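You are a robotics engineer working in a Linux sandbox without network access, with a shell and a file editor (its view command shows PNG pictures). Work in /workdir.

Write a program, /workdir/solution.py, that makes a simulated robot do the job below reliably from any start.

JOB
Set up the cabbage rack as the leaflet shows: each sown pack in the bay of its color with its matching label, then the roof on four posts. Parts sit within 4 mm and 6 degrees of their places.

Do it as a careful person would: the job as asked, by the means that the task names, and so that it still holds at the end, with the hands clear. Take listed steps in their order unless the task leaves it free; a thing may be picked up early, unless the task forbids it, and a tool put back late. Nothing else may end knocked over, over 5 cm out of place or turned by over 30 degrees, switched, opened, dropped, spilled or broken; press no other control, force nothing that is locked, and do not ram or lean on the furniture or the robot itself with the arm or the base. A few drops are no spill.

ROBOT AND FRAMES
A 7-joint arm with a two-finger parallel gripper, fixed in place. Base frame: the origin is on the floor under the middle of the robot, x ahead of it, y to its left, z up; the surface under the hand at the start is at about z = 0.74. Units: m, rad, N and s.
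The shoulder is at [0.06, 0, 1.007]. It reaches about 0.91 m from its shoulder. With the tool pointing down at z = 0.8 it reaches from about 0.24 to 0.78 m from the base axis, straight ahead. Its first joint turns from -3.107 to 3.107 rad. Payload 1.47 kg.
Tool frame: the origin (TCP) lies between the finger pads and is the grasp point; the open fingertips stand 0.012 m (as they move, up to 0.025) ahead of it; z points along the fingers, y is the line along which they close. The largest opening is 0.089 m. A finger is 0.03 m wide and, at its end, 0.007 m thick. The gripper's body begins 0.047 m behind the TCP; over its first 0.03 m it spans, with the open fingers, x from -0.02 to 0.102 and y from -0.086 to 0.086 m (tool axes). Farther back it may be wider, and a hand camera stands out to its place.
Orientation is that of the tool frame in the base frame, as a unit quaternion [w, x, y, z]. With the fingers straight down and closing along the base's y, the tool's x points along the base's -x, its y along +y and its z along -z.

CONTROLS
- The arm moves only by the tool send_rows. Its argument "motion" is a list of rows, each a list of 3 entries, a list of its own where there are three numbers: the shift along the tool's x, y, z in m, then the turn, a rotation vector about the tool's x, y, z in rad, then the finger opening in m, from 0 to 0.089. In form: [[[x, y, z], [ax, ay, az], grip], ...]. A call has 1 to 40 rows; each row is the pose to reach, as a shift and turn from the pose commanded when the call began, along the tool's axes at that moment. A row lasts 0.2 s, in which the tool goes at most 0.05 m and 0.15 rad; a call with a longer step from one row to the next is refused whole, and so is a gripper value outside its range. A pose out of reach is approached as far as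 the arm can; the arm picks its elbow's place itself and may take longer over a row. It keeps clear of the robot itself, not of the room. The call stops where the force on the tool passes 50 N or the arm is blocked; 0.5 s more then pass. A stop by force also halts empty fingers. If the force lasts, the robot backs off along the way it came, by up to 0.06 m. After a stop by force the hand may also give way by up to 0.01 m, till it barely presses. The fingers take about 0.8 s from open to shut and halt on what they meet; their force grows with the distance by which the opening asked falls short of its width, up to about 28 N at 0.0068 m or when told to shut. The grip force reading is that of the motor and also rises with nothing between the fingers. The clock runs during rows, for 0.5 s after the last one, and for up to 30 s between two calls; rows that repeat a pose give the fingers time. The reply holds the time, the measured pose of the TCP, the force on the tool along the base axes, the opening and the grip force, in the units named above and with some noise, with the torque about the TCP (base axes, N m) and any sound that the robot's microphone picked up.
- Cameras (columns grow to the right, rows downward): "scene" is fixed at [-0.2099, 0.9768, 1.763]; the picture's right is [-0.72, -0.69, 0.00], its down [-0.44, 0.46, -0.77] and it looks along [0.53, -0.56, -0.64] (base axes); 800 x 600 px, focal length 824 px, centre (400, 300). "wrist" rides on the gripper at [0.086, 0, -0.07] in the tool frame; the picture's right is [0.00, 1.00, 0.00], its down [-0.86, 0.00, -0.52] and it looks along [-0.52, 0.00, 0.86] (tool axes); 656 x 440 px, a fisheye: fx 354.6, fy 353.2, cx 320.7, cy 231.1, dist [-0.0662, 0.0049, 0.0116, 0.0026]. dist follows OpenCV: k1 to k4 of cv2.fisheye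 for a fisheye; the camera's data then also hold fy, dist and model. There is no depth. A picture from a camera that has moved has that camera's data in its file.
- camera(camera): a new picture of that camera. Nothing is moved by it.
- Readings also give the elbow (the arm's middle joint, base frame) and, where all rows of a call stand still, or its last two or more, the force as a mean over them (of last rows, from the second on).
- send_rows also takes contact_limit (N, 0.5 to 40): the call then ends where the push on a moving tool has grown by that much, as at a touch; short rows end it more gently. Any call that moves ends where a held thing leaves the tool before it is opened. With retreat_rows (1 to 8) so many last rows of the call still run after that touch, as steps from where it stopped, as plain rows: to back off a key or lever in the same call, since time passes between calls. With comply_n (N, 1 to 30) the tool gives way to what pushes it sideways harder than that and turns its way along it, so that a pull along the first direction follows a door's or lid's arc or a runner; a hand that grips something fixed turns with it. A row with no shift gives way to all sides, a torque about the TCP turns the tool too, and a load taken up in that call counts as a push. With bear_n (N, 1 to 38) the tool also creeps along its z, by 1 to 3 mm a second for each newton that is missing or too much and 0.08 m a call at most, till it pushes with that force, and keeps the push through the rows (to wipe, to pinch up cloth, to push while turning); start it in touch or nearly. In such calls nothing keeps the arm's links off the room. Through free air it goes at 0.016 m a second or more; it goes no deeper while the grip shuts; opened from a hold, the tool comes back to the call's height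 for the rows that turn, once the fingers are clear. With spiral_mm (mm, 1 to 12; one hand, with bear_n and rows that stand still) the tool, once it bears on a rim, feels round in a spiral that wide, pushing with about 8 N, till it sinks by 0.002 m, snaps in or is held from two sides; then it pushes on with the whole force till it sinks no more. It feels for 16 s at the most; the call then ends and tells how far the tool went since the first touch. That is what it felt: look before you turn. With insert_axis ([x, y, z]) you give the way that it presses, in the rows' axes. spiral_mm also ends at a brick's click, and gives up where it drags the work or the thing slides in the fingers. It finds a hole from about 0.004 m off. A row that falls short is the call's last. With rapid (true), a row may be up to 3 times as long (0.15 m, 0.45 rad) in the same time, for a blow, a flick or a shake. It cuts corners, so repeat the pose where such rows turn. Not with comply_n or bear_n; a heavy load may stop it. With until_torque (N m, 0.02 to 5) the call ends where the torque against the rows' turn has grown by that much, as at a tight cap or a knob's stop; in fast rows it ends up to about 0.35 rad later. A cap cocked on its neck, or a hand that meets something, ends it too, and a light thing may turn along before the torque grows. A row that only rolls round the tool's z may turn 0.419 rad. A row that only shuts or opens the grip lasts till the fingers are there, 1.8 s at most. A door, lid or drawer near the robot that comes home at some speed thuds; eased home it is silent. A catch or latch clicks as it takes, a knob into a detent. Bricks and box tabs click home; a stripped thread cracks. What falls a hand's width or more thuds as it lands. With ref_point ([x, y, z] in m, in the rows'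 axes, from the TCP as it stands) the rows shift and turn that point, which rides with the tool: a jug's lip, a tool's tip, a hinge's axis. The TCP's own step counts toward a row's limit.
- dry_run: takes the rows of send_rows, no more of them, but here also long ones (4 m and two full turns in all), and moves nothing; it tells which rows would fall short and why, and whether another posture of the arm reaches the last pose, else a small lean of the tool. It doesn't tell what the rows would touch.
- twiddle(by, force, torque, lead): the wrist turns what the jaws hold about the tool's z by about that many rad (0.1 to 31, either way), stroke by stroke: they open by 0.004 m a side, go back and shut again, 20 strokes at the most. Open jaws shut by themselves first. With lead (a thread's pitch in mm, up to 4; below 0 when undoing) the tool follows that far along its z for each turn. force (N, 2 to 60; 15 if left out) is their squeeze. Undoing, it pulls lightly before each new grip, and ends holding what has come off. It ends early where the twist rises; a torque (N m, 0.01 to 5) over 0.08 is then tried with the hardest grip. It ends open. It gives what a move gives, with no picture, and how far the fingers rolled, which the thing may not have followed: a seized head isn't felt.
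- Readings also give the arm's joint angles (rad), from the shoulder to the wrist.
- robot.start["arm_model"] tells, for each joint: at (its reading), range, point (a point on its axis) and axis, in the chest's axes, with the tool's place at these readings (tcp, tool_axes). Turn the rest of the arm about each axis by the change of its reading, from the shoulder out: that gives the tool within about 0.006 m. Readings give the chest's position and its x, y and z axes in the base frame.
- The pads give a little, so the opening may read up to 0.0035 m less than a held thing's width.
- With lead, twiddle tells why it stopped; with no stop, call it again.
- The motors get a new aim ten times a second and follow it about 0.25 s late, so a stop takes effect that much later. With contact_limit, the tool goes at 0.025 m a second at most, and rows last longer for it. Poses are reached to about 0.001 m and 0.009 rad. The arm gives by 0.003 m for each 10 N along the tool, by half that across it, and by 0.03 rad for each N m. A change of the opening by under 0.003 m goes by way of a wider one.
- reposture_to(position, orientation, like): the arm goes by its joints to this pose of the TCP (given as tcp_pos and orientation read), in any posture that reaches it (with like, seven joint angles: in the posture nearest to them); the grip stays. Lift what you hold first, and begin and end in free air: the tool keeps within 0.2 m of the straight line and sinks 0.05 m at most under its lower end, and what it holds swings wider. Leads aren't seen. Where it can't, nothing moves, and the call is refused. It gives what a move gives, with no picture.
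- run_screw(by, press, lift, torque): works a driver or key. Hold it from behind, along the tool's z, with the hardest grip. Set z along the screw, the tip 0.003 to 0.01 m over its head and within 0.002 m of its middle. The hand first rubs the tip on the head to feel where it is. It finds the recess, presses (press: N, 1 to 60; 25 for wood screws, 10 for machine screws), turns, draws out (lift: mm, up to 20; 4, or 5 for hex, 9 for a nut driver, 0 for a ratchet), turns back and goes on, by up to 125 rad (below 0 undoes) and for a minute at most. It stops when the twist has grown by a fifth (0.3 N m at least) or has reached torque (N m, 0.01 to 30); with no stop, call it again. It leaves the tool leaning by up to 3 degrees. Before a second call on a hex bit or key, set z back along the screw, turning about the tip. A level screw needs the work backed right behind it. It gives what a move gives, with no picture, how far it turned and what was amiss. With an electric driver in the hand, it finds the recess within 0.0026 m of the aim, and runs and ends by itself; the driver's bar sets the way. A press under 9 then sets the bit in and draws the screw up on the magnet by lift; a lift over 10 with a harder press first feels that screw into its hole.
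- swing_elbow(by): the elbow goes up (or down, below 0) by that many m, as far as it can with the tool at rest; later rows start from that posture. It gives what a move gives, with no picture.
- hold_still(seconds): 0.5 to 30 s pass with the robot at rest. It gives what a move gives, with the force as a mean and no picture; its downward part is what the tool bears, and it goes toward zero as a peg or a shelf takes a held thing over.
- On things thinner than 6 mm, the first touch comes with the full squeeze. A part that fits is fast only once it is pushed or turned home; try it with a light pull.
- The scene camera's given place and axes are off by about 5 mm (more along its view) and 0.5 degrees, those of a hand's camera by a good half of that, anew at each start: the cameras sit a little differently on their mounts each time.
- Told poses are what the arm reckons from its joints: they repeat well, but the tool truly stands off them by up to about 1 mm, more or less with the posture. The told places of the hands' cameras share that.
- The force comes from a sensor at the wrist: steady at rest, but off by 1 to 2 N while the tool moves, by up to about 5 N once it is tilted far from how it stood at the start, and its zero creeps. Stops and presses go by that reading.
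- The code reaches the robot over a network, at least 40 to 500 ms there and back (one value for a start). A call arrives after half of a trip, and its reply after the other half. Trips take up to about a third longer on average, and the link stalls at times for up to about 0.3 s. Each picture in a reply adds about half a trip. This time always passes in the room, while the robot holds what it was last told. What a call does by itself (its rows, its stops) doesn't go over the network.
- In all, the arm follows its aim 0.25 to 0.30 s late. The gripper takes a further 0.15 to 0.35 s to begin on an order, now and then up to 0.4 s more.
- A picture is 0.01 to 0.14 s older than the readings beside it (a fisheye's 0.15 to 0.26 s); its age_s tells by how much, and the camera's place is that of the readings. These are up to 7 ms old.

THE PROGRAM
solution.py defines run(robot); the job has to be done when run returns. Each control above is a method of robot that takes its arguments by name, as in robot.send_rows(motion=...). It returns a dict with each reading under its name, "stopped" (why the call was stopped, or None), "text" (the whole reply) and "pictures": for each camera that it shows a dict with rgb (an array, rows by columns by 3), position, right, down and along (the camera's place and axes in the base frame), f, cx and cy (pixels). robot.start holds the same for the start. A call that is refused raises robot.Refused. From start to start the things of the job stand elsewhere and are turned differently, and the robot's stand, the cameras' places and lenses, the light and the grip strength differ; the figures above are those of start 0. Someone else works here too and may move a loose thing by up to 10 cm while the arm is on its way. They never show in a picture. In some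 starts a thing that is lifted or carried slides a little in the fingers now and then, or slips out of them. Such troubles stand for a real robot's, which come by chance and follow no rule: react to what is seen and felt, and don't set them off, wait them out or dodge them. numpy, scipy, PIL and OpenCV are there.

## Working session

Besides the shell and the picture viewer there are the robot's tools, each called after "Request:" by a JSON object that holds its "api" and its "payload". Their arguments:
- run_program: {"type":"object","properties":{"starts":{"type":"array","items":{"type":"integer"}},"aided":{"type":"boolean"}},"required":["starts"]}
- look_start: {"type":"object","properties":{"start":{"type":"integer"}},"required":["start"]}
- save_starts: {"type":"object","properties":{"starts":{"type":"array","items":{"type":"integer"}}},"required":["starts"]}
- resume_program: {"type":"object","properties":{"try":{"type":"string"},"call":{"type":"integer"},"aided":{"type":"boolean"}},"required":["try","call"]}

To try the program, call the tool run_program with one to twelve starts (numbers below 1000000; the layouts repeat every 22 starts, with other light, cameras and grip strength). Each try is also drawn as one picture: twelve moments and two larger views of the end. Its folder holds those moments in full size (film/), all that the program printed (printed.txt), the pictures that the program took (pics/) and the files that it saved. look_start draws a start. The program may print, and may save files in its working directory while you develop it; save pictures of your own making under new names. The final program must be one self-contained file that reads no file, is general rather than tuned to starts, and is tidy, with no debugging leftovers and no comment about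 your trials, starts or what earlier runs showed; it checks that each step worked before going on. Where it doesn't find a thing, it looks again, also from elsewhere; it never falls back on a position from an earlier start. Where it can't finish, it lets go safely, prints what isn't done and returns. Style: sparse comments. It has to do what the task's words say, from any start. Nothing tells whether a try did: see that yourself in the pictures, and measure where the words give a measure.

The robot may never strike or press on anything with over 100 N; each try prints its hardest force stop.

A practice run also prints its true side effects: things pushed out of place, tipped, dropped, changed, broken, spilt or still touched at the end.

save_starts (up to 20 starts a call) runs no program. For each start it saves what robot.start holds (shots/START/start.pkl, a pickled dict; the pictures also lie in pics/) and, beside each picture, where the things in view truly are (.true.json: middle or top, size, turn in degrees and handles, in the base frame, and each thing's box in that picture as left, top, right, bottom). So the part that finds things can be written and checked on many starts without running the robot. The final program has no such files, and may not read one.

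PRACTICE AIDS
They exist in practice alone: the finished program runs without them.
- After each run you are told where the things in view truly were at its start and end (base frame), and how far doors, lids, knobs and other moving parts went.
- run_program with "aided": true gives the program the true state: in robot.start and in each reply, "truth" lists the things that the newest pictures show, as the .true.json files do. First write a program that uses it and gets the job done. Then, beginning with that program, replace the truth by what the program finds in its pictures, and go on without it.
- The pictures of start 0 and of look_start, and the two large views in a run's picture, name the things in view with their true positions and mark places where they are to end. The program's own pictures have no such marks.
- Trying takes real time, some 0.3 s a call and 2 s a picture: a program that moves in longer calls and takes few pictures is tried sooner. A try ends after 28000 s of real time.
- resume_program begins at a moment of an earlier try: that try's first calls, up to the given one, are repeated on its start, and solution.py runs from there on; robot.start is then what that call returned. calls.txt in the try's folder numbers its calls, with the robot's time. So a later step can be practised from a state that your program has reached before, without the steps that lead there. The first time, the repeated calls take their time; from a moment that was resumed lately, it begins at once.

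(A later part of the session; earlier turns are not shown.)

View /workdir/tmp/b.png

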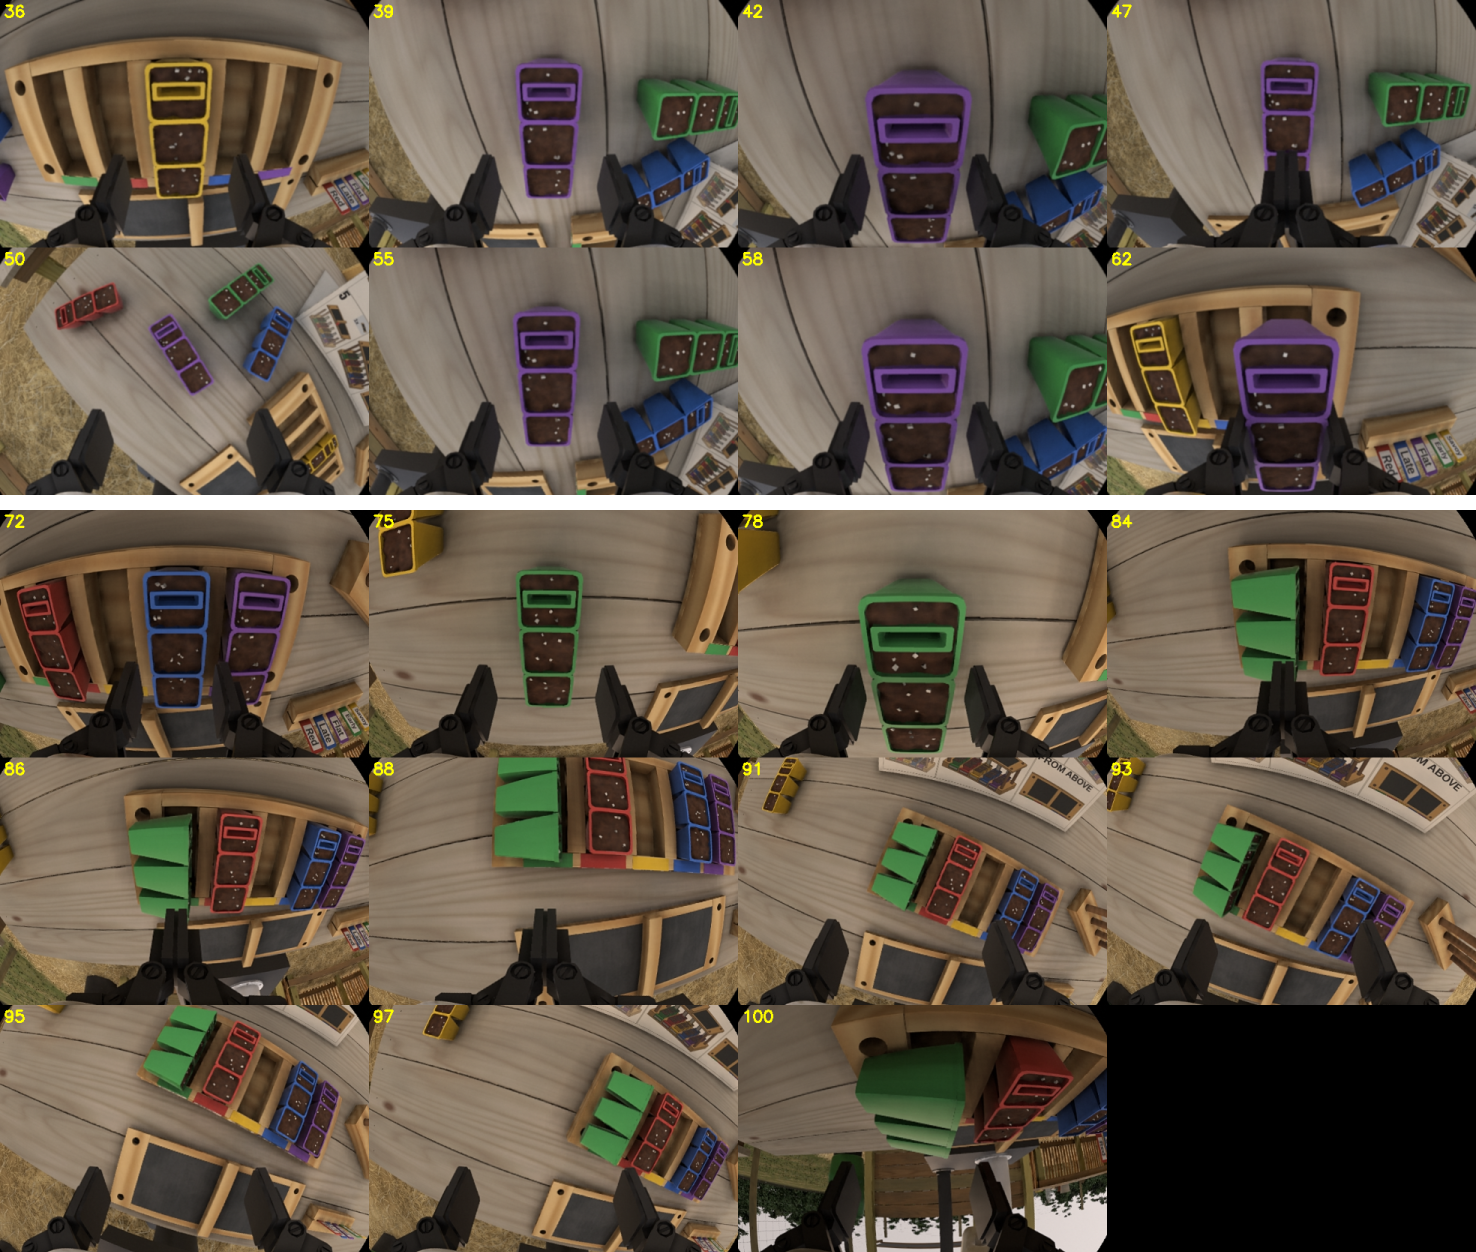

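```bash
cd /workdir && python - <<'P'
import cv2,glob,numpy as np
rows=[]
for s,n in ((229,222),(229,228),(229,234),(232,172),(234,247)):
    d='runs/053_start%d/pics/'%s; pics=sorted(glob.glob(d+'*.png')); i=pics.index(d+'%03d_scene.png'%n)
    w=[p for p in pics[:i] if 'wrist' in p][-1]
    a=cv2.resize(cv2.imread(w),(380,255)); b=cv2.resize(cv2.imread(pics[i])[60:420,160:640],(380,285))
    cv2.putText(a,'%d/%d'%(s,n),(5,22),0,.7,(0,255,255),2); rows.append(np.vstack([a,b]))
cv2.imwrite('tmp/b.png',np.hstack(rows))
P
```

```text
(no output)
```

View /workdir/tmp/b.png

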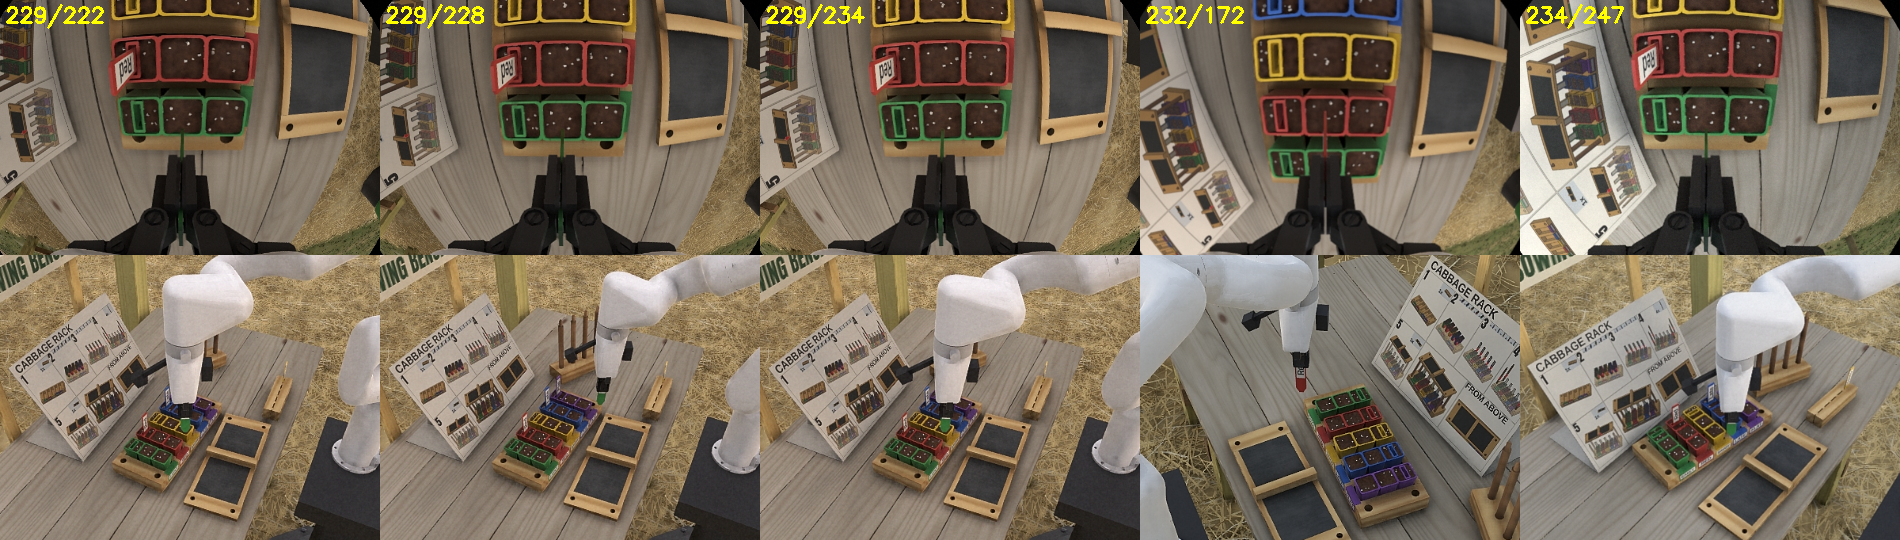

